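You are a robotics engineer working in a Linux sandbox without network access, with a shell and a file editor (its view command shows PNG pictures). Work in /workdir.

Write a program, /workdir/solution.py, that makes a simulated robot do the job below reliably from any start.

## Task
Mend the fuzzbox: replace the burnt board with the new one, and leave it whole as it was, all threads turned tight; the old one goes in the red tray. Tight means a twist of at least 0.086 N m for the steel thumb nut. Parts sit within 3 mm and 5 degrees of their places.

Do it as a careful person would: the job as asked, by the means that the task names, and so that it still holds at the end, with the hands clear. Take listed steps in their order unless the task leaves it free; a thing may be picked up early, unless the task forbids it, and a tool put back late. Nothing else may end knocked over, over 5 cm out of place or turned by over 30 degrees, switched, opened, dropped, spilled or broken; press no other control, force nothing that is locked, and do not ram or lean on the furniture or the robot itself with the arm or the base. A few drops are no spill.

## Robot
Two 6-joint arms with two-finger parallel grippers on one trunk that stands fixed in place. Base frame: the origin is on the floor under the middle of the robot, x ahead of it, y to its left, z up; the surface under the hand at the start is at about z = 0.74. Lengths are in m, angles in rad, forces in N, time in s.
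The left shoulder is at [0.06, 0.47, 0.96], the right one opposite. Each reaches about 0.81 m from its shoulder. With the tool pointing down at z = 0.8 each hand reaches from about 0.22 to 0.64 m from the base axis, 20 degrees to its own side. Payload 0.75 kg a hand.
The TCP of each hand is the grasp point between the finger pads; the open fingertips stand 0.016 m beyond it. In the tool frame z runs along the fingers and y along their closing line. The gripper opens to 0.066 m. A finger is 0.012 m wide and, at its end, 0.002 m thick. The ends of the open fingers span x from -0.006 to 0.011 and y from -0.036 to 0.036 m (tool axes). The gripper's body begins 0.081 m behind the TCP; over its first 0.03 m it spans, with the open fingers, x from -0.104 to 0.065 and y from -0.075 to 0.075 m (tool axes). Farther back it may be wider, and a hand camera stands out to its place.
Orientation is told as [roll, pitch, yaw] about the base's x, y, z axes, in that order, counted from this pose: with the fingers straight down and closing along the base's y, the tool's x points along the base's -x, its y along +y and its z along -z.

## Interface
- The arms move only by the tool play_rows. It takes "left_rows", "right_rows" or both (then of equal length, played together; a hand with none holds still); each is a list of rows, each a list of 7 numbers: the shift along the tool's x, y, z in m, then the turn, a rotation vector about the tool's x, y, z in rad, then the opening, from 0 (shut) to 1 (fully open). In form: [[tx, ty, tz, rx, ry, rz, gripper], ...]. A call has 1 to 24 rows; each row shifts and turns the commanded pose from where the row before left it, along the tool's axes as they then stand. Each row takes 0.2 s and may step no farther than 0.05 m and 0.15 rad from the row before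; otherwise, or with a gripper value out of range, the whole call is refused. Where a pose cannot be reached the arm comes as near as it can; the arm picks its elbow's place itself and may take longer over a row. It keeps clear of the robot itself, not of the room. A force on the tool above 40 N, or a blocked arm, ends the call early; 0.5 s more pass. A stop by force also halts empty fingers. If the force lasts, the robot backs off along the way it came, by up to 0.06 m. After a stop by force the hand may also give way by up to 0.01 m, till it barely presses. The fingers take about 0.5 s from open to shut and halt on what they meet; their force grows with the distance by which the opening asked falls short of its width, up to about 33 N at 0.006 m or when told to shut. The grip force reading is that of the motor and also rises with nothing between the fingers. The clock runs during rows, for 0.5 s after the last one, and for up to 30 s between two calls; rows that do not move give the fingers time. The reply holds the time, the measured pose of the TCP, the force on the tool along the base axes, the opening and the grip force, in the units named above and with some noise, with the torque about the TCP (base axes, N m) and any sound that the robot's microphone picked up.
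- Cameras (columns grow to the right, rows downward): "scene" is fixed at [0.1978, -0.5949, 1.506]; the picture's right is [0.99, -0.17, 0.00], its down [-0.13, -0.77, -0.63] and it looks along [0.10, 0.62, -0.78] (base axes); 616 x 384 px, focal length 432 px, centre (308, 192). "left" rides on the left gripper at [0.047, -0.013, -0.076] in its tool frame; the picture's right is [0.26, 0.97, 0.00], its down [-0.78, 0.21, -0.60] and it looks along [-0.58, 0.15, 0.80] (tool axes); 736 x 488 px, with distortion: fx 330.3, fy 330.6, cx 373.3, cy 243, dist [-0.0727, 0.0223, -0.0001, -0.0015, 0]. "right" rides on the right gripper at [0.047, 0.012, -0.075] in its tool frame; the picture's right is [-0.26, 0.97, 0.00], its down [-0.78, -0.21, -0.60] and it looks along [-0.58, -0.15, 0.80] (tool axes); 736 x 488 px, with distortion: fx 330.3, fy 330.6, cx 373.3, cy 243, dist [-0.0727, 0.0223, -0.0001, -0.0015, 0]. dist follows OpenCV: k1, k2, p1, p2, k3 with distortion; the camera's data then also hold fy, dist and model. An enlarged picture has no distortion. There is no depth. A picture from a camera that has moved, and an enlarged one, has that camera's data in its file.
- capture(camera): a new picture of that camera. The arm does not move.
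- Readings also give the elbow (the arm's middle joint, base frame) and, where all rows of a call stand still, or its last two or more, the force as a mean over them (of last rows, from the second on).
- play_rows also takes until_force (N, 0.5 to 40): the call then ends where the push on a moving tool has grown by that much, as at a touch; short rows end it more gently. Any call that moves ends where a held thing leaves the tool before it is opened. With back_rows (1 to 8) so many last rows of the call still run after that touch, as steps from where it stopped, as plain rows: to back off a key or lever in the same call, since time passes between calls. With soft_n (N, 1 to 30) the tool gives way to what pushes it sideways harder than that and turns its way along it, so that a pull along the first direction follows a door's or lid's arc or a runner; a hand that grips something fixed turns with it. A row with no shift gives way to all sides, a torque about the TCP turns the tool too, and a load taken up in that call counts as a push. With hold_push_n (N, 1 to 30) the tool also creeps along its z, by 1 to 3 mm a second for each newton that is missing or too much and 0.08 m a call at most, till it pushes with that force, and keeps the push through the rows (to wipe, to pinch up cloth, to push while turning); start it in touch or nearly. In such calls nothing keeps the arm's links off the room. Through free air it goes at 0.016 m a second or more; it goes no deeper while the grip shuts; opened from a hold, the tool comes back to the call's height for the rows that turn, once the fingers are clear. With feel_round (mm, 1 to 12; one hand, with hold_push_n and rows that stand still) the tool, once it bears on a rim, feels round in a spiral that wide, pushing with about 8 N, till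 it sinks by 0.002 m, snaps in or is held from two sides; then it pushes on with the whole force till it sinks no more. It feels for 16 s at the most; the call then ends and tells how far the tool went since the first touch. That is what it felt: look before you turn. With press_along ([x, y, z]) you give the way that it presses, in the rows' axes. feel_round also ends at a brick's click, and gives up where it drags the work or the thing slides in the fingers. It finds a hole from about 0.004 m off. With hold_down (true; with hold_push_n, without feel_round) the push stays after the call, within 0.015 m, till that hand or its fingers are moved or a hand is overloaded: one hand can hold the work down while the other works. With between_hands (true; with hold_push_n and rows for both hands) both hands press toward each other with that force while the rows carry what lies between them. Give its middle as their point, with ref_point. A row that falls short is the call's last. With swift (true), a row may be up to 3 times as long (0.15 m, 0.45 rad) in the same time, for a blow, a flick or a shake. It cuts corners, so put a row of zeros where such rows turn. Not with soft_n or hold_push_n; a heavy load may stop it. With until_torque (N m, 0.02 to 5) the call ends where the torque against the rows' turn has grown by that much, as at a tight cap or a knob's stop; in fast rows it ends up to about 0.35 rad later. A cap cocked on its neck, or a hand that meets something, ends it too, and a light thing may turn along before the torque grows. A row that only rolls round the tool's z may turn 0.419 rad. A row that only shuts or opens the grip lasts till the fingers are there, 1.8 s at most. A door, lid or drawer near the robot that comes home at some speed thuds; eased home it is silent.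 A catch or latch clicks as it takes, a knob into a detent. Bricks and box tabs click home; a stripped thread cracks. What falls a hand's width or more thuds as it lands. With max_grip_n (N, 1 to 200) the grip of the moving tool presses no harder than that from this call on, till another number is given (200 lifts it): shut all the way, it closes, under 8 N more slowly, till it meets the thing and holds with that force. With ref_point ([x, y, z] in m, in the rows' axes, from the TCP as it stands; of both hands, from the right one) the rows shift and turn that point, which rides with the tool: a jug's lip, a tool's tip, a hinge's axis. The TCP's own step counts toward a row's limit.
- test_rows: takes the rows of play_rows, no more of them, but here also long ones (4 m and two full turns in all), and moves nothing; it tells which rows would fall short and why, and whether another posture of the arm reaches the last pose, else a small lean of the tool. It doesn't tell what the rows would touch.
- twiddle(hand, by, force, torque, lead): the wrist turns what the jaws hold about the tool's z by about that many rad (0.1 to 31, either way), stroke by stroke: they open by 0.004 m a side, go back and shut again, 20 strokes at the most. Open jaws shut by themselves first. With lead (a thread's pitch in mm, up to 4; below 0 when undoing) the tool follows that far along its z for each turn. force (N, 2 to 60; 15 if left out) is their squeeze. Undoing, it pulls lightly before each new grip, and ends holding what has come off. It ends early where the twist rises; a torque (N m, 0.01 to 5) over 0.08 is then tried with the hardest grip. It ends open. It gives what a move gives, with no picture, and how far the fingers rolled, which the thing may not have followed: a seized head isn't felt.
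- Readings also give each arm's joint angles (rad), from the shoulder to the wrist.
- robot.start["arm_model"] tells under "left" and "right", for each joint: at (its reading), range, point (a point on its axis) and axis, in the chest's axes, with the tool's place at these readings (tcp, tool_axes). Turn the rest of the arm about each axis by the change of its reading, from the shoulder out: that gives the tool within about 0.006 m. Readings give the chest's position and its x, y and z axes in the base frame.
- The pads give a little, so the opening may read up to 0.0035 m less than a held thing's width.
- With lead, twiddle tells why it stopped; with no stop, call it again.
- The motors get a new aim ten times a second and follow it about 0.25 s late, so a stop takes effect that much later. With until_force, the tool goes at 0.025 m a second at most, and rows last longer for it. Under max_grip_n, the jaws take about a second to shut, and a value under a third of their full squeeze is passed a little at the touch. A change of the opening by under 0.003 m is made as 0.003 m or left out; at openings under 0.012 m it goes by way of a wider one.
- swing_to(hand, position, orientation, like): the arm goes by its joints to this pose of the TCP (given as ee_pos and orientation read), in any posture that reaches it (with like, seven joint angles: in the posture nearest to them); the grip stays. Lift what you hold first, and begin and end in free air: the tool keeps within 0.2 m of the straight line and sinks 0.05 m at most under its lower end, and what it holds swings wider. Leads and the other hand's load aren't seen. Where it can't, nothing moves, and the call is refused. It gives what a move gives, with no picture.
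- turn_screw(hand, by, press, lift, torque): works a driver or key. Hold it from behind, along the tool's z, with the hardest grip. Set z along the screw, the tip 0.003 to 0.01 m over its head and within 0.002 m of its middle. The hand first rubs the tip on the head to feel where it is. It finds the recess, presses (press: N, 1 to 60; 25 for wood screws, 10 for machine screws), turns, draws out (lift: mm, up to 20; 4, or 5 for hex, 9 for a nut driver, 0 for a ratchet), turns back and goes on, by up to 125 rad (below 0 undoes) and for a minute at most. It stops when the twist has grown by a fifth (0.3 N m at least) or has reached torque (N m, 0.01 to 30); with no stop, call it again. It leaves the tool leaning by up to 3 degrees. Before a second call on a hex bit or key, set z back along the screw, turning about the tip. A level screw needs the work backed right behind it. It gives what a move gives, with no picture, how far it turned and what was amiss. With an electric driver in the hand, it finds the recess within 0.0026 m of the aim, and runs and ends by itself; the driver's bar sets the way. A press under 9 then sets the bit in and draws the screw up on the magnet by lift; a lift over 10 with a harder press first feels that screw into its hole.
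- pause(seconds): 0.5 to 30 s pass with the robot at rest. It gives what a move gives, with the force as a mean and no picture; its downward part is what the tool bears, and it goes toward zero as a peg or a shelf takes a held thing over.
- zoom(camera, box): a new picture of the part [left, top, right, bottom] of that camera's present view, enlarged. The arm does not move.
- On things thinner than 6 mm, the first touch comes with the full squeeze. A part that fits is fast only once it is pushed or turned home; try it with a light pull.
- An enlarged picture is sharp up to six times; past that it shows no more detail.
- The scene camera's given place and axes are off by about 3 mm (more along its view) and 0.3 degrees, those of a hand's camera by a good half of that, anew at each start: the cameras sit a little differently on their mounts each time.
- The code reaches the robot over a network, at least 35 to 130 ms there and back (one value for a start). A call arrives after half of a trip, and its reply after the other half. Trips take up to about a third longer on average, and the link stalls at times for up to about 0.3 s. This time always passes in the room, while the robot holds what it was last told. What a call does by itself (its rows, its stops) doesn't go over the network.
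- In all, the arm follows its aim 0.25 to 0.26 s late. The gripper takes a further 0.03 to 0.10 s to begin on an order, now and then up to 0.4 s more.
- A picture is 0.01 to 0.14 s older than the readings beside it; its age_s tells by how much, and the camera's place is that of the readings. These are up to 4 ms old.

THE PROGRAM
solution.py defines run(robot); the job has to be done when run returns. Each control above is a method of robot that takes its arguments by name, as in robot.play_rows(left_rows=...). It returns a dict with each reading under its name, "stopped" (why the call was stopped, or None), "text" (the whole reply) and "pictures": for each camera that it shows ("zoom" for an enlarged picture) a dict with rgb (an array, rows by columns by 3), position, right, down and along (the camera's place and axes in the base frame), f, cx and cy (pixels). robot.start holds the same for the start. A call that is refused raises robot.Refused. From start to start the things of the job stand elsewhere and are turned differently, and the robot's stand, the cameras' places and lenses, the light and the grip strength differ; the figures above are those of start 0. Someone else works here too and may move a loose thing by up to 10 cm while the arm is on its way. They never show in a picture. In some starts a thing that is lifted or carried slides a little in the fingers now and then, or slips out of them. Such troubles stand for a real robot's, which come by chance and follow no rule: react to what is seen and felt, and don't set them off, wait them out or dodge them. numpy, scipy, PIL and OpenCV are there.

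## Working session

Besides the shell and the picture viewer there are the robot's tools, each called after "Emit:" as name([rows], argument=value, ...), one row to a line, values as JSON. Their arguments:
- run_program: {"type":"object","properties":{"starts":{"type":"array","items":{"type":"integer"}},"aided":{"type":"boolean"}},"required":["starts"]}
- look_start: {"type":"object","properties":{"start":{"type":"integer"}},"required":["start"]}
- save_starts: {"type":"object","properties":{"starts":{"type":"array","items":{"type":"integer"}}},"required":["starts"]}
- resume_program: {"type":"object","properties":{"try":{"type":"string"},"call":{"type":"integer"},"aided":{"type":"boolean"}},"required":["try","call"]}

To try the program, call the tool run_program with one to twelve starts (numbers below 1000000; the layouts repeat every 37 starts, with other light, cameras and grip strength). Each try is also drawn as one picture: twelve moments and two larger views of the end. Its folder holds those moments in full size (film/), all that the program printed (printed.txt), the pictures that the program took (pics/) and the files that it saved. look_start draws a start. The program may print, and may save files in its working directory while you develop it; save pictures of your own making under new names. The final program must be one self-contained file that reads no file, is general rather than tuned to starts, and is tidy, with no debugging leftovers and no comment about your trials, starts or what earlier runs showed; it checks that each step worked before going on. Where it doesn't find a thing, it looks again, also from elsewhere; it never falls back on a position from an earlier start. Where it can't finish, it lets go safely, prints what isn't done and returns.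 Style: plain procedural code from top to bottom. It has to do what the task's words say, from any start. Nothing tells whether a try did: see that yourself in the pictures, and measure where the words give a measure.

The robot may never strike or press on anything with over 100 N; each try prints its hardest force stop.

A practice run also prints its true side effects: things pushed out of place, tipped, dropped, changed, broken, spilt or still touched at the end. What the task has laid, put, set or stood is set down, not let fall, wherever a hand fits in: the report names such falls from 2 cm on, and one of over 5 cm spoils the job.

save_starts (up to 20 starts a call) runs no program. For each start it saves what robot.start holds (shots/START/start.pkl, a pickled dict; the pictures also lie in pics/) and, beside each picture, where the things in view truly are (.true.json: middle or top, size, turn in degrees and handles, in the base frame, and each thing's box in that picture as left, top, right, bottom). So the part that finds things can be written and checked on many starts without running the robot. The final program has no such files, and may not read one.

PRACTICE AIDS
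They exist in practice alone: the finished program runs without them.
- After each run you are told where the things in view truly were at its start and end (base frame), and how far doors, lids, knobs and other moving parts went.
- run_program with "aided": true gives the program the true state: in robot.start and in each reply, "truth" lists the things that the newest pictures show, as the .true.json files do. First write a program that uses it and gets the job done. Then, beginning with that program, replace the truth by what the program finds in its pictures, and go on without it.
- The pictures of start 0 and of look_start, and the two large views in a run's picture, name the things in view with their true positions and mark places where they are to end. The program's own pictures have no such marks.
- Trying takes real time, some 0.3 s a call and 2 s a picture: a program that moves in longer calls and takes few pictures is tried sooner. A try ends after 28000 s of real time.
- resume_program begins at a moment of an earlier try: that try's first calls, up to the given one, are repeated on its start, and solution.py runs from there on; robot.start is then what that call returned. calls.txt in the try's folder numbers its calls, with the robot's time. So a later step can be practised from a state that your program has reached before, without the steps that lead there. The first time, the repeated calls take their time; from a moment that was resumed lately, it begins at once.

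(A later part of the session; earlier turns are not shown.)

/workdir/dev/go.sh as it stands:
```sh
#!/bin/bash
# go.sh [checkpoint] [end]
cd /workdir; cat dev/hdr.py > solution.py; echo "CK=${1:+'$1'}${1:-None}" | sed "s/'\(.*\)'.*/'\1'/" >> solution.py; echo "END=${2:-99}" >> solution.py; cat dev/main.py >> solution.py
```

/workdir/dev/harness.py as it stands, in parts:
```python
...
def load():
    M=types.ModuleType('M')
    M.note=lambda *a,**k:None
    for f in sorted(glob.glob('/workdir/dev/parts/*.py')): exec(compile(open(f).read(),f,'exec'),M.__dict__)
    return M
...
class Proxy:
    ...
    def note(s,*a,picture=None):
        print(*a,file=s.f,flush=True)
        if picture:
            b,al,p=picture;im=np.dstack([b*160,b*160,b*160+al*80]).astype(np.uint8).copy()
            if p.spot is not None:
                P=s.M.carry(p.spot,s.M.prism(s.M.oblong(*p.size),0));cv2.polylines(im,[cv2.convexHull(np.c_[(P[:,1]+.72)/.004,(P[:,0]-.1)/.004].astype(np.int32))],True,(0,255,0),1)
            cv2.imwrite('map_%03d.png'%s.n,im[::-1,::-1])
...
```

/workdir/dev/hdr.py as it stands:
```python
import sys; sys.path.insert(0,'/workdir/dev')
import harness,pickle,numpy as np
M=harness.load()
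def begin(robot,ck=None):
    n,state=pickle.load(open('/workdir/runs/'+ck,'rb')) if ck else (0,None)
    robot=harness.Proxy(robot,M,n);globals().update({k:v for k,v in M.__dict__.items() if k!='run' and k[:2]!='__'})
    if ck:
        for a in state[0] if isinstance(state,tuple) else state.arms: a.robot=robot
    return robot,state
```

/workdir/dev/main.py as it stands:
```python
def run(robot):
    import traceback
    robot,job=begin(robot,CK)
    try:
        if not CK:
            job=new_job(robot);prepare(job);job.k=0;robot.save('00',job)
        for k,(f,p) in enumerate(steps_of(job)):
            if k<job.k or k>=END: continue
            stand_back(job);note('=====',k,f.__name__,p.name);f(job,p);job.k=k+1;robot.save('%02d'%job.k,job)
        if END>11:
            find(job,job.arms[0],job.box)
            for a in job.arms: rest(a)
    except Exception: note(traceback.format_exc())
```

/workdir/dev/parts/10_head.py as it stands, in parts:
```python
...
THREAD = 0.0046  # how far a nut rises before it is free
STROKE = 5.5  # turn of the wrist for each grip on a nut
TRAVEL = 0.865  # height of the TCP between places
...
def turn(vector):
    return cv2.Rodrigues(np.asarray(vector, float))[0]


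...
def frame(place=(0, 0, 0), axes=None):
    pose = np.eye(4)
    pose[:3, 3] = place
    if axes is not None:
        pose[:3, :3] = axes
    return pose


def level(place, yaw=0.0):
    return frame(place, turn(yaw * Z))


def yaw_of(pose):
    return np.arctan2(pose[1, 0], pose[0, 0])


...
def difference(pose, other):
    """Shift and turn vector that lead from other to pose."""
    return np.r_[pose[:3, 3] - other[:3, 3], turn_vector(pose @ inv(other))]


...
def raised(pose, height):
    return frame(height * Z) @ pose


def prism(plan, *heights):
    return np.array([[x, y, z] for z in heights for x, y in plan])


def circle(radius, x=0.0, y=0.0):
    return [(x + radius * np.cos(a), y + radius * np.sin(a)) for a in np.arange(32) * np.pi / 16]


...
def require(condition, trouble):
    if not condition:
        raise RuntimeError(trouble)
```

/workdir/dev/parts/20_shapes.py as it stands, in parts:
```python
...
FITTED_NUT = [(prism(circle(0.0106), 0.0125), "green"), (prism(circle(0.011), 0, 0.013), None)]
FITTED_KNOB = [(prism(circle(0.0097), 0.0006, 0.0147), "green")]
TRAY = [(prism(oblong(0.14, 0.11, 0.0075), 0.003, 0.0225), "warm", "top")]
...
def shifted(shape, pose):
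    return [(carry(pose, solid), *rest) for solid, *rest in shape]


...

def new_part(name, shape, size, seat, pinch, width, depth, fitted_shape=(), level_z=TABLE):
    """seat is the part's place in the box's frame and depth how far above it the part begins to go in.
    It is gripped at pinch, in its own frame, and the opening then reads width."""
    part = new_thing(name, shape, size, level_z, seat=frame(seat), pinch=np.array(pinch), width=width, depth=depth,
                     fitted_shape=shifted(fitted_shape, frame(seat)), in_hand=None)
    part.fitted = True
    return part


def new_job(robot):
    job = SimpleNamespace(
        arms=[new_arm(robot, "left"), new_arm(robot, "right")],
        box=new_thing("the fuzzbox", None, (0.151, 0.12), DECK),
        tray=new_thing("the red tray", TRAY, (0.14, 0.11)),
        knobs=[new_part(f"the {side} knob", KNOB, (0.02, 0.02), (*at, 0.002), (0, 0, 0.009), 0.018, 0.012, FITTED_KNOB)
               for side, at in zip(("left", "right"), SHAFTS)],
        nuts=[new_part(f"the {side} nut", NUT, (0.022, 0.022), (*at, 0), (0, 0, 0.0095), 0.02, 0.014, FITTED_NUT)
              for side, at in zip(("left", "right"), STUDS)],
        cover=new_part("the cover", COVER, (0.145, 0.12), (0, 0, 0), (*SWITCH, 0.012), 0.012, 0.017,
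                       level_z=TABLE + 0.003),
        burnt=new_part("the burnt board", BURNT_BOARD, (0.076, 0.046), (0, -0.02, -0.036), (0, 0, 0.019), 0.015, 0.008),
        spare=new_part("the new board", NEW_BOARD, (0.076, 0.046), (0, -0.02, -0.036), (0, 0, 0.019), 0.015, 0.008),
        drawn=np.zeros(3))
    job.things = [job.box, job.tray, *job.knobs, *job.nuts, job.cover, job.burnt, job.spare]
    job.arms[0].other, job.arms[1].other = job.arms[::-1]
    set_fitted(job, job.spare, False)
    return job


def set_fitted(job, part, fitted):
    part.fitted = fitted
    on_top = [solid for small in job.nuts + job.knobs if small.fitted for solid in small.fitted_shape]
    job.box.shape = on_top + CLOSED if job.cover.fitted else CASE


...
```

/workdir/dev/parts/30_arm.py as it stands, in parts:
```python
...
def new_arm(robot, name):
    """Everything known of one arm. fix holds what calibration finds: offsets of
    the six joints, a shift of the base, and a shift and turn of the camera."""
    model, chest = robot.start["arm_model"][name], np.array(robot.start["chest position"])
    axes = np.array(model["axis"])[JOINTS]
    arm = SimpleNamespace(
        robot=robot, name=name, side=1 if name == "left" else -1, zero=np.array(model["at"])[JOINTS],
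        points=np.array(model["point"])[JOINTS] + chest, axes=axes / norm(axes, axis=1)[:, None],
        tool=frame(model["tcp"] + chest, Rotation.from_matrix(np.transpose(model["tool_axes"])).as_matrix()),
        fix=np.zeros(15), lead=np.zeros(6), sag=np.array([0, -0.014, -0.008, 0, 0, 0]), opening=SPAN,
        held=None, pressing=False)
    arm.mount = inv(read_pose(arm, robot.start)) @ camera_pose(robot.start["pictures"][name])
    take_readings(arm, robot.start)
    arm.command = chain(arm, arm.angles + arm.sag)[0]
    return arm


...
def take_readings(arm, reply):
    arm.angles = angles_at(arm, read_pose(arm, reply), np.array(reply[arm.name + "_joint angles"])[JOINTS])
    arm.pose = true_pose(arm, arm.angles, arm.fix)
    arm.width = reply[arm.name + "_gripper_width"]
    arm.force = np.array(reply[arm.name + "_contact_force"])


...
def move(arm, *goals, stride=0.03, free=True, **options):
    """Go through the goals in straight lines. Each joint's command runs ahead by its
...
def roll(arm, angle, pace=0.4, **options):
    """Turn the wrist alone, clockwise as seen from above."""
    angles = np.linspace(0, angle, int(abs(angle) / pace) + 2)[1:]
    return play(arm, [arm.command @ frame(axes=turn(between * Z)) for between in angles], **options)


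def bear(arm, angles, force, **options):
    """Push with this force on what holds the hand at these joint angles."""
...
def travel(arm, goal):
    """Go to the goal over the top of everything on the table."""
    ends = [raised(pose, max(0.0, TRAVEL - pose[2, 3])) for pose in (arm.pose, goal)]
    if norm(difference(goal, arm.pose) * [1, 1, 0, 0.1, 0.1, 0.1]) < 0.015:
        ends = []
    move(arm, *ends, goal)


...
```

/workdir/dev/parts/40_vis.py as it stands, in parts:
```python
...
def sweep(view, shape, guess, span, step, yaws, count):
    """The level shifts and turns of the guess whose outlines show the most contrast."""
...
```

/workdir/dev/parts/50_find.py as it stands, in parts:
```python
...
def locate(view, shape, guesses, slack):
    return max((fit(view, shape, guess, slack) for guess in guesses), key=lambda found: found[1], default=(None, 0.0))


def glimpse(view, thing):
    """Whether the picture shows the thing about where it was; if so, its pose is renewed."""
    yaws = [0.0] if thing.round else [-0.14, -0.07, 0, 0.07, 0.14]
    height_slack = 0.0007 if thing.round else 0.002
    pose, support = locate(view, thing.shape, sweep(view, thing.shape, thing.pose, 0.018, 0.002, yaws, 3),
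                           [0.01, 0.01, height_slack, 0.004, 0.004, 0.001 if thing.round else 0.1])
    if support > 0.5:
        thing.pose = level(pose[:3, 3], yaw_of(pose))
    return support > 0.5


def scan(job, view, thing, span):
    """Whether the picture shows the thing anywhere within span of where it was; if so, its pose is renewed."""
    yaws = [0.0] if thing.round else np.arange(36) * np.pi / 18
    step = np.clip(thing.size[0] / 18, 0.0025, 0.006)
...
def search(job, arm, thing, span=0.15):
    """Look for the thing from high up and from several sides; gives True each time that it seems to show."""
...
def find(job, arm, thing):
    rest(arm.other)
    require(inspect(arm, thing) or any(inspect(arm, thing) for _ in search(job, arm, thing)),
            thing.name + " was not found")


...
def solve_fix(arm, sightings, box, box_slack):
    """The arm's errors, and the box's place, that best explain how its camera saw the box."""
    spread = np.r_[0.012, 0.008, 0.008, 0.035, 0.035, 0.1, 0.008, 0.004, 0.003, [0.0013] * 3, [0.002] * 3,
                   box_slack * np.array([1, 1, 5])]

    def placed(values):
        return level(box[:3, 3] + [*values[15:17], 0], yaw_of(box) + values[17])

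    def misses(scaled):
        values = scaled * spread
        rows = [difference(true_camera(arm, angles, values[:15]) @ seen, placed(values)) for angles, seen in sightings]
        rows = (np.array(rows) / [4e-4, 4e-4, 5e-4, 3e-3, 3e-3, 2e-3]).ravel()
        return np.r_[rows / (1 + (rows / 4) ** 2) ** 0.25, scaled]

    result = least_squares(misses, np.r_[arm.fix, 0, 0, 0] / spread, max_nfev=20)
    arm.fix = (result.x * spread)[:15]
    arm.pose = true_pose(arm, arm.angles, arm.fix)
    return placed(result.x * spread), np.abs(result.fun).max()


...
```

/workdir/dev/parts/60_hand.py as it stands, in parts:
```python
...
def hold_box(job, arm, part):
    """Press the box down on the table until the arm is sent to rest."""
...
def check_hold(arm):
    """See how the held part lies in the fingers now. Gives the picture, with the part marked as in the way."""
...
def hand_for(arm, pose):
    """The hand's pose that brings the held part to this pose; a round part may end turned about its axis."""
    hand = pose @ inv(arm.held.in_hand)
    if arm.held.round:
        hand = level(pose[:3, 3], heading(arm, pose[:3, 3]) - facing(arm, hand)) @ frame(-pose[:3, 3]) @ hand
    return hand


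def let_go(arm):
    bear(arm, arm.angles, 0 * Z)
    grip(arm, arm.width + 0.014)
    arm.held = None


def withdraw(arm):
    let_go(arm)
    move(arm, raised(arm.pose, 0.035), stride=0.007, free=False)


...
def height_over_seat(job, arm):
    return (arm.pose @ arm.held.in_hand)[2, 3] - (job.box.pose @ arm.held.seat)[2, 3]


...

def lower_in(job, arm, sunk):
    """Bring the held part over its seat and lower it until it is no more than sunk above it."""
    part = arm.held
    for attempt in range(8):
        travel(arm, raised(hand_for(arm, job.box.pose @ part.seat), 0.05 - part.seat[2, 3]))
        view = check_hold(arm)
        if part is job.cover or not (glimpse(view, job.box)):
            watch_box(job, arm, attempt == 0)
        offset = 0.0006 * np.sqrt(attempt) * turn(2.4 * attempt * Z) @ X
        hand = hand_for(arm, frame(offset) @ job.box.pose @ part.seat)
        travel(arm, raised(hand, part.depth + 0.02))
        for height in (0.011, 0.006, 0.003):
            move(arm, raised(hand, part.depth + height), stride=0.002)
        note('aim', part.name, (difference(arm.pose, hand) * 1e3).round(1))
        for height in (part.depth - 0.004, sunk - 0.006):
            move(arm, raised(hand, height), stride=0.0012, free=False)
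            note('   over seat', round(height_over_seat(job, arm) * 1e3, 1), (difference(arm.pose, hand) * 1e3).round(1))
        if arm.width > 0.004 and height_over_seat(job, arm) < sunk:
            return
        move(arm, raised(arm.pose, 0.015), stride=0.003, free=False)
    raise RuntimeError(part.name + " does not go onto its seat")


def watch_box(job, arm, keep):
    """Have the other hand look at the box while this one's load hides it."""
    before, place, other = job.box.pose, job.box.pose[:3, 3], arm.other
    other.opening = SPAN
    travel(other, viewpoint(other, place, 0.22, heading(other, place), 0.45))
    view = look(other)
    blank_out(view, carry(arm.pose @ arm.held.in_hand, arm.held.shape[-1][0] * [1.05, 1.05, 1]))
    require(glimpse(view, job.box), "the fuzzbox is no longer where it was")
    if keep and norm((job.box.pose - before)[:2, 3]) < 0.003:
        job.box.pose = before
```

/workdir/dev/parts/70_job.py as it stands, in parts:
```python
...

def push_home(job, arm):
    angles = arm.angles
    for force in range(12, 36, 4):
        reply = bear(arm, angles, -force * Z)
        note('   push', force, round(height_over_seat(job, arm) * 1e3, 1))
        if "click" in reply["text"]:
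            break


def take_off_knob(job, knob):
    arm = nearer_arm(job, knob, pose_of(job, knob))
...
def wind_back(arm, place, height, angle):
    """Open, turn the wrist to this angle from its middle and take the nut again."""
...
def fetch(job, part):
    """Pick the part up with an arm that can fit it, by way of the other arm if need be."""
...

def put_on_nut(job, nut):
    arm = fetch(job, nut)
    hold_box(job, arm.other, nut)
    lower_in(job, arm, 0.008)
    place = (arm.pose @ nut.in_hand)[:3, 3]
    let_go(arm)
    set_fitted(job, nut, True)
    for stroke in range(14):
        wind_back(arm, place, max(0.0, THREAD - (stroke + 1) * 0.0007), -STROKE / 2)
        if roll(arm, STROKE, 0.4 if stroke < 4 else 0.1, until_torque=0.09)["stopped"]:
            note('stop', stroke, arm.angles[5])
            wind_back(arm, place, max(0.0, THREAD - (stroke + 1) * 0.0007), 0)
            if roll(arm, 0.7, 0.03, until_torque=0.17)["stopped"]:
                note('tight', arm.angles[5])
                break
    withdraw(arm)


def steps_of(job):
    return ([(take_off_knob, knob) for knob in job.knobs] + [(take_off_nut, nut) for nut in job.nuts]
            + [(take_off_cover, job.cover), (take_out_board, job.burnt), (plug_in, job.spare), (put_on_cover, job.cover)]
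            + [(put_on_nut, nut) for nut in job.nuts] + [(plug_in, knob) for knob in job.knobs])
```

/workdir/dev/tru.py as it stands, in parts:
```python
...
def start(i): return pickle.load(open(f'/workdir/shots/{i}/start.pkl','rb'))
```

Emit:
run_program(starts=[8,0,26,7], aided=true)

```text
start 8: the program ran to its end; ended at 153 s after 127 calls; force stops 0; side effects: none; picture: runs/029_start8/film.png
truly, at the start (base frame, m): fuzzbox case middle [0.41, 0.042, 0.769], turned -94.0 degrees; fuzzbox cover middle [0.41, 0.042, 0.793], turned -94.0 degrees; new board middle [0.49, 0.33, 0.756], turned -61.0 degrees; steel thumb nut middle [0.4, 0.1, 0.789], turned -94.0 degrees; steel thumb nut middle [0.391, -0.014, 0.789], turned -94.0 degrees; cream pedal knob middle [0.449, 0.063, 0.793], turned -94.0 degrees; cream pedal knob middle [0.446, 0.015, 0.793], turned -94.0 degrees; red tray top [0.503, -0.265, 0.744], turned -81.0 degrees; blue spares tray middle [0.49, 0.33, 0.746], turned -61.0 degrees; red tray middle [0.503, -0.265, 0.752], turned -81.0 degrees; fuzzbox leaflet middle [0.721, 0.031, 0.873], turned -99.0 degrees
truly, at the end (base frame, m): fuzzbox case middle [0.41, 0.042, 0.769], turned -94.0 degrees; fuzzbox cover middle [0.41, 0.042, 0.793], turned -94.0 degrees; new board middle [0.49, 0.33, 0.756], turned -61.0 degrees; steel thumb nut middle [0.4, 0.1, 0.789], turned -94.0 degrees; steel thumb nut middle [0.391, -0.014, 0.789], turned -94.0 degrees; cream pedal knob middle [0.449, 0.063, 0.793], turned -94.0 degrees; cream pedal knob middle [0.446, 0.015, 0.793], turned -94.0 degrees; fuzzbox leaflet middle [0.721, 0.031, 0.873], turned -99.0 degrees; red tray middle [0.503, -0.265, 0.752], turned -81.0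 degrees; blue spares tray middle [0.49, 0.33, 0.746], turned -61.0 degrees; yellow patch lead middle [0.741, -0.31, 0.748]

start 0: the program ran to its end; ended at 156 s after 127 calls; force stops 0; side effects: none; picture: runs/029_start0/film.png
truly, at the start (base frame, m): fuzzbox case middle [0.316, 0.018, 0.769], turned -61.0 degrees; fuzzbox cover middle [0.316, 0.018, 0.793], turned -61.0 degrees; new board middle [0.265, 0.317, 0.756], turned -118.0 degrees; steel thumb nut middle [0.276, 0.061, 0.789], turned -61.0 degrees; steel thumb nut middle [0.331, -0.039, 0.789], turned -61.0 degrees; cream pedal knob middle [0.338, 0.057, 0.793], turned -61.0 degrees; cream pedal knob middle [0.361, 0.015, 0.793], turned -61.0 degrees; red tray top [0.332, -0.265, 0.744], turned -101.0 degrees; fuzzbox leaflet middle [0.611, 0.033, 0.873], turned -82.0 degrees; blue spares tray middle [0.265, 0.317, 0.746], turned -118.0 degrees; red tray middle [0.332, -0.265, 0.752], turned -101.0 degrees
truly, at the end (base frame, m): fuzzbox case middle [0.316, 0.018, 0.769], turned -61.0 degrees; fuzzbox cover middle [0.316, 0.018, 0.793], turned -61.0 degrees; new board middle [0.265, 0.317, 0.756], turned -118.0 degrees; steel thumb nut middle [0.276, 0.061, 0.789], turned -61.0 degrees; steel thumb nut middle [0.331, -0.039, 0.789], turned -61.0 degrees; cream pedal knob middle [0.338, 0.057, 0.793], turned -61.0 degrees; cream pedal knob middle [0.361, 0.015, 0.793], turned -61.0 degrees; red tray top [0.332, -0.265, 0.744], turned -101.0 degrees; blue spares tray middle [0.265, 0.317, 0.746], turned -118.0 degrees; fuzzbox leaflet middle [0.611, 0.033, 0.873], turned -82.0 degrees; red tray middle [0.332, -0.265, 0.752], turned -101.0 degrees; red plug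 middle [0.621, 0.486, 0.751], turned 0.0 degrees; red patch lead middle [0.642, 0.38, 0.748]; yellow patch lead middle [0.641, -0.31, 0.748]; red plug middle [0.661, 0.486, 0.751], turned 0.0 degrees

start 26: the program ran to its end; ended at 161 s after 127 calls; force stops 0; side effects: none; picture: runs/029_start26/film.png
truly, at the start (base frame, m): fuzzbox case middle [0.479, 0.078, 0.769], turned -107.0 degrees; fuzzbox cover middle [0.479, 0.078, 0.793], turned -107.0 degrees; new board middle [0.501, 0.405, 0.756], turned -123.0 degrees; steel thumb nut middle [0.482, 0.137, 0.789], turned -107.0 degrees; steel thumb nut middle [0.449, 0.028, 0.789], turned -107.0 degrees; cream pedal knob middle [0.522, 0.09, 0.793], turned -107.0 degrees; cream pedal knob middle [0.508, 0.044, 0.793], turned -107.0 degrees; red tray top [0.5, -0.195, 0.744], turned -68.0 degrees; red tray middle [0.5, -0.195, 0.752], turned -68.0 degrees; blue spares tray middle [0.501, 0.405, 0.746], turned -123.0 degrees
truly, at the end (base frame, m): fuzzbox case middle [0.479, 0.078, 0.769], turned -107.0 degrees; fuzzbox cover middle [0.479, 0.078, 0.793], turned -107.0 degrees; new board middle [0.501, 0.405, 0.756], turned -123.0 degrees; steel thumb nut middle [0.482, 0.137, 0.789], turned -107.0 degrees; steel thumb nut middle [0.449, 0.028, 0.789], turned -107.0 degrees; cream pedal knob middle [0.522, 0.09, 0.793], turned -107.0 degrees; cream pedal knob middle [0.508, 0.044, 0.793], turned -107.0 degrees; red tray top [0.5, -0.195, 0.744], turned -68.0 degrees; fuzzbox leaflet middle [0.757, 0.084, 0.873], turned -90.0 degrees; red tray middle [0.5, -0.195, 0.752], turned -68.0 degrees; blue spares tray middle [0.501, 0.405, 0.746], turned -123.0 degrees;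 yellow patch lead middle [0.791, -0.26, 0.748]

start 7: the program ran to its end; ended at 162 s after 127 calls; force stops 0; side effects: none; picture: runs/029_start7/film.png
truly, at the start (base frame, m): fuzzbox case middle [0.432, 0.033, 0.769], turned -120.0 degrees; fuzzbox cover middle [0.432, 0.033, 0.793], turned -120.0 degrees; new board middle [0.419, 0.271, 0.756], turned -74.0 degrees; steel thumb nut middle [0.448, 0.089, 0.789], turned -120.0 degrees; steel thumb nut middle [0.391, -0.01, 0.789], turned -120.0 degrees; cream pedal knob middle [0.477, 0.035, 0.793], turned -120.0 degrees; cream pedal knob middle [0.453, -0.007, 0.793], turned -120.0 degrees; red tray top [0.476, -0.246, 0.744], turned -73.0 degrees; blue spares tray middle [0.419, 0.271, 0.746], turned -74.0 degrees; red tray middle [0.476, -0.246, 0.752], turned -73.0 degrees; fuzzbox leaflet middle [0.687, 0.049, 0.873], turned -91.0 degrees
truly, at the end (base frame, m): fuzzbox case middle [0.432, 0.033, 0.769], turned -120.0 degrees; fuzzbox cover middle [0.432, 0.033, 0.793], turned -120.0 degrees; new board middle [0.419, 0.271, 0.756], turned -74.0 degrees; steel thumb nut middle [0.448, 0.089, 0.789], turned -120.0 degrees; steel thumb nut middle [0.391, -0.01, 0.789], turned -120.0 degrees; cream pedal knob middle [0.477, 0.035, 0.793], turned -120.0 degrees; cream pedal knob middle [0.453, -0.007, 0.793], turned -120.0 degrees; red tray top [0.476, -0.246, 0.744], turned -73.0 degrees; fuzzbox leaflet middle [0.687, 0.049, 0.873], turned -91.0 degrees; red tray middle [0.476, -0.246, 0.752], turned -73.0 degrees; blue spares tray middle [0.419, 0.271, 0.746], turned -74.0 degrees; yellow patch lead middle [0.741, -0.31, 0.748]
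```

```bash
cd /workdir; for d in runs/029*; do echo $d; grep -h '^calib\|Error' $d/log.txt; grep '>>' $d/log.txt | cut -c4- | sed 's/ 0\.[0-9]*$//' | paste - - | column -t -s$'\t'; done; grep -B1 pause runs/029_start8/log.txt | grep -v '^--' | cut -c1-70 | tail -24
```

```text
runs/029_start0
calib left 7 1.17 [ -0.    7.   -4.3 -24.7 -29.1 -24.4   0.   -0.    1.1  -0.4   0.8   0.3  -1.2   2.1  -0.1] [0.3255 0.0206 0.783 ]
calib right 7 1.17 [ -1.8  -7.5  -1.4  17.3 -12.5  74.6   7.5   1.   -2.3   0.6  -0.5   0.8  -0.8   2.3   0.1] [0.3255 0.0206 0.783 ]
runs/029_start26
calib left 7 0.71 [ -0.    1.5   0.3 -23.3  -4.5  34.3   0.   -0.    0.5  -0.6  -0.6   0.5   0.4  -0.4   0.1] [0.482  0.0814 0.783 ]
calib right 7 1.93 [  4.9  -1.8  -1.   -5.7  14.4 -42.9   6.5   1.9  -0.8  -0.7  -0.8   0.5  -2.5   0.4   0.1] [0.4819 0.0813 0.783 ]
runs/029_start7
calib left 7 1.51 [ -0.    2.3   2.3  25.6  38.7 -23.1   0.   -0.    0.9  -1.2   1.1   0.4  -3.    0.9  -0.1] [0.4207 0.0272 0.783 ]
calib right 7 4.01 [  24.7   11.3    1.7 -140.3   -9.1   21.1  -20.9    6.6    2.1   -0.5   -0.8   -0.2   -0.9    0.     0.1] [0.4209 0.027  0.783 ]
runs/029_start8
calib left 7 1.54 [  0.   -5.8   4.6   8.8  21.5 153.6  -0.    0.    0.4  -0.2   1.3  -1.3   2.2   0.1  -0.2] [0.4041 0.041  0.783 ]
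calib right 7 1.7 [ -2.1   3.2  -0.8 -18.7  -9.5  -8.6 -10.9   1.4   0.2  -2.    1.6   0.7   2.7   0.8  -0.2] [0.4042 0.041  0.783 ]
92 122s run r [381.3  42.3 885.8] F [-5 -4 -3] Tz -0.1 w 66.0/0
93 123s look r pause seconds=0.5 [381.5  42.4 886.2] F [-2 -2 -3] Tz -
95 124s run r [381.8  42.6 847. ] F [0 2 3] Tz -0.09 w 66.0/0
96 126s look r pause seconds=0.5 [381.7  42.4 846.6] F [1 1 3] Tz -0.0
98 127s run r [380.6  42.5 826. ] F [2 2 2] Tz -0.06 w 66.0/0
99 128s look r pause seconds=0.5 [380.5  42.4 825.2] F [2 3 3] Tz -0.0
101 130s run r [380.7  42.9 812.9] F [2 2 3] Tz -0.08 w 66.0/0
102 131s look r pause seconds=0.5 [380.6  42.8 812.5] F [1 2 3] Tz -0.
104 132s run r [380.   40.8 822.5] F [ 1  1 -5] Tz 0.08 w 66.0/0
105 133s look r pause seconds=0.5 [380.  41. 823.] F [ 1  1 -4] Tz 0.0
107 135s run r [380.1  41.8 844.6] F [ 0 -2 -6] Tz 0.1 w 66.0/0
108 136s look r pause seconds=0.5 [380.2  42.  845.3] F [ 1 -1 -4] Tz 
110 138s run r [445.8  14.3 892.8] F [-10 -14  -1] Tz 0.1 w 66.0/0
111 139s look r pause seconds=0.5 [445.9  14.3 892.8] F [-10 -13  -1] 
113 141s run r [446.6  14.1 845.1] F [0 2 3] Tz 0.1 w 66.0/0
114 142s look r pause seconds=0.5 [446.5  14.  844.7] F [1 2 3] Tz 0.1
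116 144s run r [445.9  12.9 823.9] F [-1 -1  2] Tz -0.06 w 66.0/0
117 145s look r pause seconds=0.5 [445.9  12.8 823.6] F [-2 -1  2] Tz 
119 146s run r [446.3  13.5 812.1] F [1 2 4] Tz -0.07 w 66.0/0
120 147s look r pause seconds=0.5 [446.3  13.3 811.7] F [0 1 4] Tz -0.
122 149s run r [444.9  13.3 820.5] F [ 0  0 -5] Tz -0.03 w 66.0/0
123 150s look r pause seconds=0.5 [445.2  13.3 821. ] F [ 0  2 -5] Tz 
125 152s run r [445.7  12.2 843. ] F [ 0  0 -4] Tz 0.09 w 66.0/0
126 153s look r pause seconds=0.5 [446.   12.3 843.5] F [ 2  2 -5] Tz bash: column: command not found
bash: column: command not found
bash: column: command not found
bash: column: command not found
```

```bash
cd /workdir; for d in runs/029*; do echo $d; grep '>>' $d/log.txt | sed 's/^[^[]*\(\[[^]]*\]\).*/\1/' | paste - - - - - - ; done
```

```text
runs/029_start0
[ 0.21  0.16 -0.22]	[ 0.21 -0.46 -0.09]	[ 0.39 -0.69 -0.15]	[ 0.19 -0.78 -0.16]	[ 0.25 -0.34 -0.19]	[ 0.09 -0.39 -0.13]
[0.36 0.12 0.76]	[ 0.33 -0.43  0.49]	[ 0.43 -0.29  0.58]	[ 0.12 -0.45  0.47]	[ 0.32 -0.45  0.61]	[ 0.19 -0.32  0.41]
[0.07 0.1  0.29]	[0.35 0.16 0.13]	[ 0.29 -0.06  0.27]	[ 0.3  -0.34  0.24]	[ 0.26 -0.07  0.23]	[ 0.02 -0.04  0.27]
[ 0.49 -0.5  -0.15]	[ 0.37 -0.58 -0.17]	[ 0.38 -0.82 -0.06]	[ 0.33 -0.73 -0.34]	[ 0.29 -0.56 -0.12]	[ 0.45 -0.53 -0.2 ]
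runs/029_start26
[ 0.14  0.37 -0.4 ]	[-0.06  0.2  -0.35]	[-0.3   0.03 -0.36]	[-0.46  0.04 -0.24]	[-0.31  0.26 -0.32]	[-0.15  0.13 -0.35]
[0.58 0.99 0.05]	[ 0.54  0.56 -0.07]	[ 0.66  0.71 -0.16]	[ 0.62  0.35 -0.05]	[ 0.55  0.64 -0.07]	[ 0.54  0.68 -0.12]
[0.28 0.17 1.7 ]	[0.36 0.43 0.38]	[-0.02 -0.44  0.79]	[-0.14 -0.12  0.95]	[ 0.07 -0.22  0.92]	[0.17 0.58 0.47]
[0.15 0.15 0.4 ]	[0.23 0.21 0.09]	[0.23 0.5  0.02]	[-0.03  0.35  0.17]	[ 0.13  0.43 -0.47]	[0.02 0.19 0.26]
runs/029_start7
[ 0.26  0.48 -0.21]	[-0.33  0.26  0.17]	[-0.09 -0.11  0.24]	[-0.42 -0.12  0.11]	[-0.05  0.1  -0.04]	[ 0.19  0.29 -0.26]
[0.57 0.9  0.08]	[0.42 0.38 0.13]	[0.36 0.4  0.34]	[0.41 0.3  0.14]	[ 0.43  0.51 -0.03]	[0.14 0.43 0.08]
[-0.17 -0.91  0.03]	[-0.14 -0.18  0.08]	[-0.35  0.14  0.51]	[-0.56  0.15  0.3 ]	[-0.25  0.41  0.18]	[ 0.02 -0.18 -0.22]
[ 0.85 -0.63  0.35]	[ 0.91 -0.07  0.87]	[1.11 0.2  0.62]	[0.96 0.49 0.65]	[ 1.18 -0.    0.71]	[ 1.2  -0.08  0.45]
runs/029_start8
[ 0.18 -0.07 -0.07]	[ 0.23 -0.16 -0.04]	[-0.11 -0.03  0.01]	[-0.06  0.06 -0.01]	[-0.01 -0.23 -0.25]	[-0.1  -0.06 -0.24]
[ 0.05  0.12 -0.13]	[-0.51  0.45  0.05]	[-0.71  0.22  0.07]	[-0.57  0.04  0.03]	[-0.44 -0.17 -0.1 ]	[-0.4   0.1  -0.18]
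[ 0.06 -1.05  0.09]	[-0.05 -0.45  0.  ]	[-0.12 -0.3   0.1 ]	[-0.15 -0.09  0.02]	[-0.06 -0.37  0.08]	[-0.08 -0.38 -0.13]
[ 0.54 -1.25  0.57]	[ 0.7  -0.26  0.08]	[ 0.63 -0.34 -0.15]	[ 0.65 -0.16 -0.13]	[ 0.65 -0.3   0.06]	[ 0.84 -0.59  0.05]
```

```bash
cd /workdir; python3 - <<'E'
def sub(p,*pairs):
    p='dev/parts/'+p;s=open(p).read()
    for a,b in zip(pairs[::2],pairs[1::2]):
        assert a in s,(p,a);s=s.replace(a,b)
    open(p,'w').write(s)
def fn(p,name,new):
    import re
    p='dev/parts/'+p;s=open(p).read();m=re.search(r'^def %s\(.*?(?=^\S|\Z)'%name+'',s[0:],re.S|re.M) 
    a=s.index('def %s('%name);m=re.search(r'\n\n\n(?=\S|\Z)|\Z',s[a:]);open(p,'w').write(s[:a]+new.strip()+s[a+m.start():])
open('dev/ed.py','w').write('''import re
def sub(p,*pairs):
    p='/workdir/dev/parts/'+p+'.py';s=open(p).read()
    for a,b in zip(pairs[::2],pairs[1::2]):
        assert a in s,(p,a);s=s.replace(a,b)
    open(p,'w').write(s)
def fn(name,new):
    import glob
    for p in glob.glob('/workdir/dev/parts/*.py'):
        s=open(p).read();a=s.find('\\ndef %s('%name)+1
        if a:
            m=re.search(r'\\n\\n\\n|\\Z',s[a:]);open(p,'w').write(s[:a]+new.strip()+s[a+m.start():] if new.strip() else s[:a]+s[a+m.end():]);return
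    raise KeyError(name)
''')
E
cd dev; python3 - <<'E'
from ed import *
sub('20_shapes','''FITTED_KNOB = ''','''STUD_TIP = [(np.vstack([prism(circle(0.0018), 0.0125), prism(circle(0.0023), 0, 0.01)]), "green")]
SHAFT_TIP = [(prism(circle(0.002), 0.0147), "green")]
FITTED_KNOB = ''',
'fitted_shape=(), level_z=TABLE):','fitted_shape=(), pin=(), level_z=TABLE):',
'frame(seat)), in_hand=None)','frame(seat)), pin=shifted(pin, frame([*seat[:2], 0])),\n                     in_hand=None)',
'0.012, FITTED_KNOB)','0.013,\n                        FITTED_KNOB, SHAFT_TIP)','0.014, FITTED_NUT)','0.013,\n                       FITTED_NUT, STUD_TIP)')
sub('30_arm','held=None, pressing=False)','held=None, pressing=False, snapped=False)',
'''    arm.force = np.array(reply[arm.name + "_contact_force"])
''','''    arm.snapped |= "snap" in reply["text"]
''')
sub('50_find','0.012, 0.008, 0.008, 0.035, 0.035, 0.1,','0.012, 0.008, 0.008, 0.06, 0.06, 0.1,','np.abs(result.fun).max()','np.abs(result.fun[:-len(spread)]).max()')
fn('glimpse','''
def glimpse(view, thing):
    """Whether the picture shows the thing about where it was; if so, its pose is renewed."""
    slack = [0.003, 0.003, 0.0007, 0.004, 0.004, 0.001] if thing.round else [0.003, 0.003, 0.002, 0.004, 0.004, 0.05]
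    pose, support = locate(view, thing.shape, [thing.pose], slack)
    if support < 0.75:
        yaws = [0.0] if thing.round else [-0.14, -0.07, 0, 0.07, 0.14]
        farther = locate(view, thing.shape, sweep(view, thing.shape, thing.pose, 0.018, 0.002, yaws, 3), slack)
        if farther[1] > support + 0.08:
            pose, support = farther
    if support > 0.5:
        thing.pose = level(pose[:3, 3], yaw_of(pose))
    return support > 0.5
''')
fn('lower_in','''
def sight_seat(job, arm):
    """Carry the held part over the box and see where exactly its seat is."""
    part = arm.held
    hand = raised(hand_for(arm, job.box.pose @ part.seat), 0.05 - part.seat[2, 3])
    travel(arm, hand @ frame(-0.022 * X) if part.pin else hand)
    view = check_hold(arm)
    if part is job.cover or not glimpse(view, job.box):
        watch_box(job, arm)
    if not part.pin:
        return job.box.pose @ part.seat
    pose, support = fit(view, part.pin, job.box.pose, [0.0015, 0.0015, 1e-4, 1e-4, 1e-4, 1e-4], (6, 4, 3, 3))
    require(support > 0.25, "the pin for " + part.name + " is not where it was")
    return pose @ part.seat


def lower_in(job, arm, sunk):
    """Lower the held part over its seat until it is no more than sunk above it, trying round about."""
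    part, arm.snapped = arm.held, False
    for attempt in range(9):
        offset = 0.0006 * np.sqrt(attempt) * turn(2.4 * attempt * Z) @ X
        hand = hand_for(arm, frame(offset) @ sight_seat(job, arm))
        travel(arm, raised(hand, part.depth + 0.02))
        for height in (0.011, 0.006, 0.003):
            move(arm, raised(hand, part.depth + height), stride=0.002)
        note('aim', part.name, (difference(arm.pose, hand) * 1e3).round(1))
        for height in (part.depth - 0.004, sunk - 0.007):
            move(arm, raised(hand, height), stride=0.0012, free=False)
            note('   over seat', round(height_over_seat(job, arm) * 1e3, 1), (difference(arm.pose, hand) * 1e3).round(1), (offset * 1e3).round(1))
        if arm.width > 0.004 and height_over_seat(job, arm) < sunk:
            return
        move(arm, raised(arm.pose, 0.015), stride=0.003, free=False)
    raise RuntimeError(part.name + " does not go onto its seat")
''')
sub('60_hand','def watch_box(job, arm, keep):','def watch_box(job, arm):','if keep and norm(','if norm(',
'''    other.opening = SPAN
''','''    require(not other.pressing, "the fuzzbox is no longer where it was")
    other.opening = SPAN
''')
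fn('push_home','''
def push_home(job, arm):
    """Push the held part down, harder and harder, until it snaps in."""
    angles = arm.angles
    for force in range(10, 41, 3):
        if arm.snapped or bear(arm, angles, -force * Z)["stopped"]:
            break
        note('   push', force, round(height_over_seat(job, arm) * 1e3, 1))
    require(arm.snapped, arm.held.name + " does not snap in")
''')
fn('put_on_nut','''
def put_on_nut(job, nut):
    arm = fetch(job, nut)
    hold_box(job, arm.other, nut)
    lower_in(job, arm, 0.008)
    place = (arm.pose @ nut.in_hand)[:3, 3]
    let_go(arm)
    set_fitted(job, nut, True)
    turned = 0.0
    for stroke in range(14):
        wind_back(arm, place, max(0.0, THREAD - turned * LEAD), STROKE / -2)
        bear(arm, arm.angles, -6 * Z)
        before = arm.angles[5]
        stopped = roll(arm, STROKE, 0.4 if turned < 20 else 0.08, until_torque=0.08)["stopped"]
        turned += abs(arm.angles[5] - before)
        if stopped:
            note('stop', stroke, turned)
            wind_back(arm, place, max(0.0, THREAD - turned * LEAD), 0)
            before = arm.angles[5]
            if roll(arm, 0.7, 0.03, until_torque=0.17)["stopped"]:
                note('tight', arm.angles[5] - before)
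                break
    withdraw(arm)
''')
sub('10_head','STROKE =','LEAD = 0.0008 / (2 * np.pi)  # and how far for each rad\nSTROKE =')
E
grep -n "arm.force" parts/*; cd ..; dev/go.sh
```

```text
(no output)
```

Emit:
run_program(starts=[8,0,26,7,12,19], aided=true)

```text
start 8: the program ran to its end; ended at 1311 s after 764 calls; force stops 1, the hardest at 40 N; side effects: none; picture: runs/030_start8/film.png
truly, at the start (base frame, m): fuzzbox case middle [0.41, 0.042, 0.769], turned -94.0 degrees; fuzzbox cover middle [0.41, 0.042, 0.793], turned -94.0 degrees; new board middle [0.49, 0.33, 0.756], turned -61.0 degrees; steel thumb nut middle [0.4, 0.1, 0.789], turned -94.0 degrees; steel thumb nut middle [0.391, -0.014, 0.789], turned -94.0 degrees; cream pedal knob middle [0.449, 0.063, 0.793], turned -94.0 degrees; cream pedal knob middle [0.446, 0.015, 0.793], turned -94.0 degrees; red tray top [0.503, -0.265, 0.744], turned -81.0 degrees; blue spares tray middle [0.49, 0.33, 0.746], turned -61.0 degrees; red tray middle [0.503, -0.265, 0.752], turned -81.0 degrees; fuzzbox leaflet middle [0.721, 0.031, 0.873], turned -99.0 degrees
truly, at the end (base frame, m): fuzzbox case middle [0.409, 0.043, 0.769], turned -94.0 degrees; fuzzbox cover middle [0.41, 0.043, 0.793], turned -94.0 degrees; steel thumb nut middle [0.399, 0.1, 0.789], turned -54.0 degrees; steel thumb nut middle [0.392, -0.013, 0.789], turned -41.0 degrees; cream pedal knob middle [0.449, 0.064, 0.793], turned -113.0 degrees; cream pedal knob middle [0.446, 0.016, 0.793], turned -95.0 degrees; burnt board middle [0.505, -0.264, 0.756], turned -171.0 degrees; red tray top [0.503, -0.265, 0.744], turned -81.0 degrees; blue spares tray middle [0.49, 0.33, 0.746],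 turned -61.0 degrees; red tray middle [0.503, -0.265, 0.752], turned -81.0 degrees

start 0: the program ran to its end; ended at 559 s after 334 calls; force stops 0; side effects: none; picture: runs/030_start0/film.png
truly, at the start (base frame, m): fuzzbox case middle [0.316, 0.018, 0.769], turned -61.0 degrees; fuzzbox cover middle [0.316, 0.018, 0.793], turned -61.0 degrees; new board middle [0.265, 0.317, 0.756], turned -118.0 degrees; steel thumb nut middle [0.276, 0.061, 0.789], turned -61.0 degrees; steel thumb nut middle [0.331, -0.039, 0.789], turned -61.0 degrees; cream pedal knob middle [0.338, 0.057, 0.793], turned -61.0 degrees; cream pedal knob middle [0.361, 0.015, 0.793], turned -61.0 degrees; red tray top [0.332, -0.265, 0.744], turned -101.0 degrees; fuzzbox leaflet middle [0.611, 0.033, 0.873], turned -82.0 degrees; blue spares tray middle [0.265, 0.317, 0.746], turned -118.0 degrees; red tray middle [0.332, -0.265, 0.752], turned -101.0 degrees
truly, at the end (base frame, m): fuzzbox case middle [0.316, 0.018, 0.769], turned -62.0 degrees; fuzzbox cover middle [0.316, 0.018, 0.793], turned -61.0 degrees; new board middle [0.265, 0.317, 0.756], turned -118.0 degrees; steel thumb nut middle [0.37, 0.241, 0.746], turned 12.0 degrees; steel thumb nut middle [0.231, -0.151, 0.746], turned -10.0 degrees; cream pedal knob middle [0.232, 0.181, 0.748], turned -71.0 degrees; cream pedal knob middle [0.32, 0.173, 0.748], turned -73.0 degrees; red tray top [0.332, -0.265, 0.744], turned -101.0 degrees; blue spares tray middle [0.265, 0.317, 0.746], turned -118.0 degrees; red tray middle [0.332, -0.265, 0.752], turned -101.0 degrees; fuzzbox leaflet middle [0.611, 0.033, 0.873], turned -82.0 degrees; yellow plug middle [0.621, -0.416, 0.751], turned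 0.0 degrees; red patch lead middle [0.642, 0.38, 0.748]; yellow patch lead middle [0.641, -0.31, 0.748]; yellow plug middle [0.661, -0.416, 0.751], turned 0.0 degrees

start 26: the program ran to its end; ended at 478 s after 269 calls; force stops 1, the hardest at 52 N; side effects: none; picture: runs/030_start26/film.png
truly, at the start (base frame, m): fuzzbox case middle [0.479, 0.078, 0.769], turned -107.0 degrees; fuzzbox cover middle [0.479, 0.078, 0.793], turned -107.0 degrees; new board middle [0.501, 0.405, 0.756], turned -123.0 degrees; steel thumb nut middle [0.482, 0.137, 0.789], turned -107.0 degrees; steel thumb nut middle [0.449, 0.028, 0.789], turned -107.0 degrees; cream pedal knob middle [0.522, 0.09, 0.793], turned -107.0 degrees; cream pedal knob middle [0.508, 0.044, 0.793], turned -107.0 degrees; red tray top [0.5, -0.195, 0.744], turned -68.0 degrees; red tray middle [0.5, -0.195, 0.752], turned -68.0 degrees; blue spares tray middle [0.501, 0.405, 0.746], turned -123.0 degrees
truly, at the end (base frame, m): fuzzbox case middle [0.395, 0.101, 0.769], turned -164.0 degrees; fuzzbox cover middle [0.394, 0.101, 0.793], turned -164.0 degrees; new board middle [0.501, 0.405, 0.756], turned -123.0 degrees; steel thumb nut middle [0.403, 0.501, 0.746], turned -20.0 degrees; steel thumb nut middle [0.336, 0.098, 0.79], turned -74.0 degrees; cream pedal knob middle [0.343, 0.169, 0.748], turned -85.0 degrees; cream pedal knob middle [0.363, 0.429, 0.748], turned -72.0 degrees; red tray top [0.5, -0.195, 0.744], turned -68.0 degrees; red tray middle [0.5, -0.195, 0.752], turned -68.0 degrees; fuzzbox leaflet middle [0.757, 0.084, 0.873], turned -90.0 degrees; blue spares tray middle [0.501, 0.405, 0.746], turned -123.0 degrees; yellow patch lead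 middle [0.791, -0.26, 0.748]

start 7: the program ran to its end; ended at 1358 s after 725 calls; force stops 0; side effects: none; picture: runs/030_start7/film.png
truly, at the start (base frame, m): fuzzbox case middle [0.432, 0.033, 0.769], turned -120.0 degrees; fuzzbox cover middle [0.432, 0.033, 0.793], turned -120.0 degrees; new board middle [0.419, 0.271, 0.756], turned -74.0 degrees; steel thumb nut middle [0.448, 0.089, 0.789], turned -120.0 degrees; steel thumb nut middle [0.391, -0.01, 0.789], turned -120.0 degrees; cream pedal knob middle [0.477, 0.035, 0.793], turned -120.0 degrees; cream pedal knob middle [0.453, -0.007, 0.793], turned -120.0 degrees; red tray top [0.476, -0.246, 0.744], turned -73.0 degrees; blue spares tray middle [0.419, 0.271, 0.746], turned -74.0 degrees; red tray middle [0.476, -0.246, 0.752], turned -73.0 degrees; fuzzbox leaflet middle [0.687, 0.049, 0.873], turned -91.0 degrees
truly, at the end (base frame, m): fuzzbox case middle [0.43, 0.033, 0.769], turned -120.0 degrees; fuzzbox cover middle [0.431, 0.033, 0.793], turned -120.0 degrees; steel thumb nut middle [0.447, 0.09, 0.789], turned -79.0 degrees; steel thumb nut middle [0.389, -0.009, 0.789], turned -94.0 degrees; cream pedal knob middle [0.306, 0.229, 0.748], turned -95.0 degrees; cream pedal knob middle [0.345, -0.16, 0.748], turned -116.0 degrees; burnt board middle [0.479, -0.246, 0.756], turned -162.0 degrees; red tray top [0.477, -0.246, 0.744], turned -73.0 degrees; blue spares tray middle [0.419, 0.271, 0.746], turned -75.0 degrees; red tray middle [0.477, -0.246, 0.752], turned -73.0 degrees; fuzzbox leaflet middle [0.687, 0.049, 0.873], turned -91.0 degrees

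start 12: the program ran to its end; ended at 477 s after 281 calls; force stops 1, the hardest at 61 N; side effects: fuzz nut1 is still touched; picture: runs/030_start12/film.png
truly, at the start (base frame, m): fuzzbox case middle [0.444, 0.118, 0.769], turned -98.0 degrees; fuzzbox cover middle [0.444, 0.118, 0.793], turned -98.0 degrees; new board middle [0.454, 0.408, 0.756], turned -84.0 degrees; steel thumb nut middle [0.438, 0.176, 0.789], turned -98.0 degrees; steel thumb nut middle [0.423, 0.063, 0.789], turned -98.0 degrees; cream pedal knob middle [0.485, 0.136, 0.793], turned -98.0 degrees; cream pedal knob middle [0.479, 0.089, 0.793], turned -98.0 degrees; red tray top [0.489, -0.123, 0.744], turned -53.0 degrees; blue spares tray middle [0.454, 0.408, 0.746], turned -84.0 degrees; red tray middle [0.489, -0.123, 0.752], turned -53.0 degrees; fuzzbox leaflet middle [0.71, 0.14, 0.873], turned -84.0 degrees; red patch lead middle [0.742, 0.48, 0.748]
truly, at the end (base frame, m): fuzzbox case middle [0.465, 0.152, 0.769], turned -97.0 degrees; fuzzbox cover middle [0.465, 0.152, 0.793], turned -97.0 degrees; new board middle [0.454, 0.408, 0.756], turned -84.0 degrees; steel thumb nut middle [0.444, 0.097, 0.789], turned -100.0 degrees; cream pedal knob middle [0.333, 0.433, 0.748], turned -71.0 degrees; red tray top [0.489, -0.123, 0.744], turned -53.0 degrees; red tray middle [0.489, -0.123, 0.752], turned -53.0 degrees; fuzzbox leaflet middle [0.71, 0.14, 0.873], turned -84.0 degrees; blue spares tray middle [0.454, 0.408, 0.746], turned -84.0 degrees; yellow patch lead middle [0.741, -0.21, 0.748]

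start 19: the program ran to its end; ended at 312 s after 179 calls; force stops 3, the hardest at 41 N; side effects: none; picture: runs/030_start19/film.png
truly, at the start (base frame, m): fuzzbox case middle [0.382, -0.059, 0.769], turned -79.0 degrees; fuzzbox cover middle [0.382, -0.059, 0.793], turned -79.0 degrees; new board middle [0.346, 0.239, 0.756], turned -68.0 degrees; steel thumb nut middle [0.357, -0.006, 0.789], turned -79.0 degrees; steel thumb nut middle [0.379, -0.117, 0.789], turned -79.0 degrees; cream pedal knob middle [0.414, -0.028, 0.793], turned -79.0 degrees; cream pedal knob middle [0.424, -0.075, 0.793], turned -79.0 degrees; red tray top [0.273, -0.281, 0.744], turned -74.0 degrees; red tray middle [0.273, -0.281, 0.752], turned -74.0 degrees; fuzzbox leaflet middle [0.592, -0.028, 0.873], turned -90.0 degrees; yellow patch lead middle [0.641, -0.36, 0.748]; yellow plug middle [0.621, -0.466, 0.751], turned 0.0 degrees; black cable mat middle [0.68, -0.385, 0.742], turned -90.0 degrees; blue spares tray middle [0.346, 0.239, 0.746], turned -68.0 degrees; green patch lead middle [0.719, -0.36, 0.748]; yellow plug middle [0.661, -0.466, 0.751], turned 0.0 degrees
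truly, at the end (base frame, m): fuzzbox case middle [0.382, -0.058, 0.769], turned -79.0 degrees; fuzzbox cover middle [0.382, -0.058, 0.793], turned -79.0 degrees; new board middle [0.346, 0.239, 0.756], turned -68.0 degrees; steel thumb nut middle [0.358, -0.005, 0.789], turned -77.0 degrees; steel thumb nut middle [0.379, -0.117, 0.789], turned -79.0 degrees; cream pedal knob middle [0.381, -0.225, 0.748], turned -93.0 degrees; cream pedal knob middle [0.272, -0.081, 0.748], turned 36.0 degrees; red tray top [0.273, -0.281, 0.744], turned -74.0 degrees; fuzzbox leaflet middle [0.592, -0.028, 0.873], turned -90.0 degrees; red tray middle [0.273, -0.281, 0.752], turned -74.0 degrees; blue spares tray middle [0.346, 0.239, 0.746], turned -68.0 degrees; yellow plug middle [0.621, -0.466, 0.751], turned 0.0 degrees; yellow patch lead middle [0.641, -0.36, 0.748]; red patch lead middle [0.642, 0.33, 0.748]; yellow plug middle [0.661, -0.466, 0.751], turned 0.0 degrees; black cable mat middle [0.68, -0.385, 0.742], turned -90.0 degrees
```

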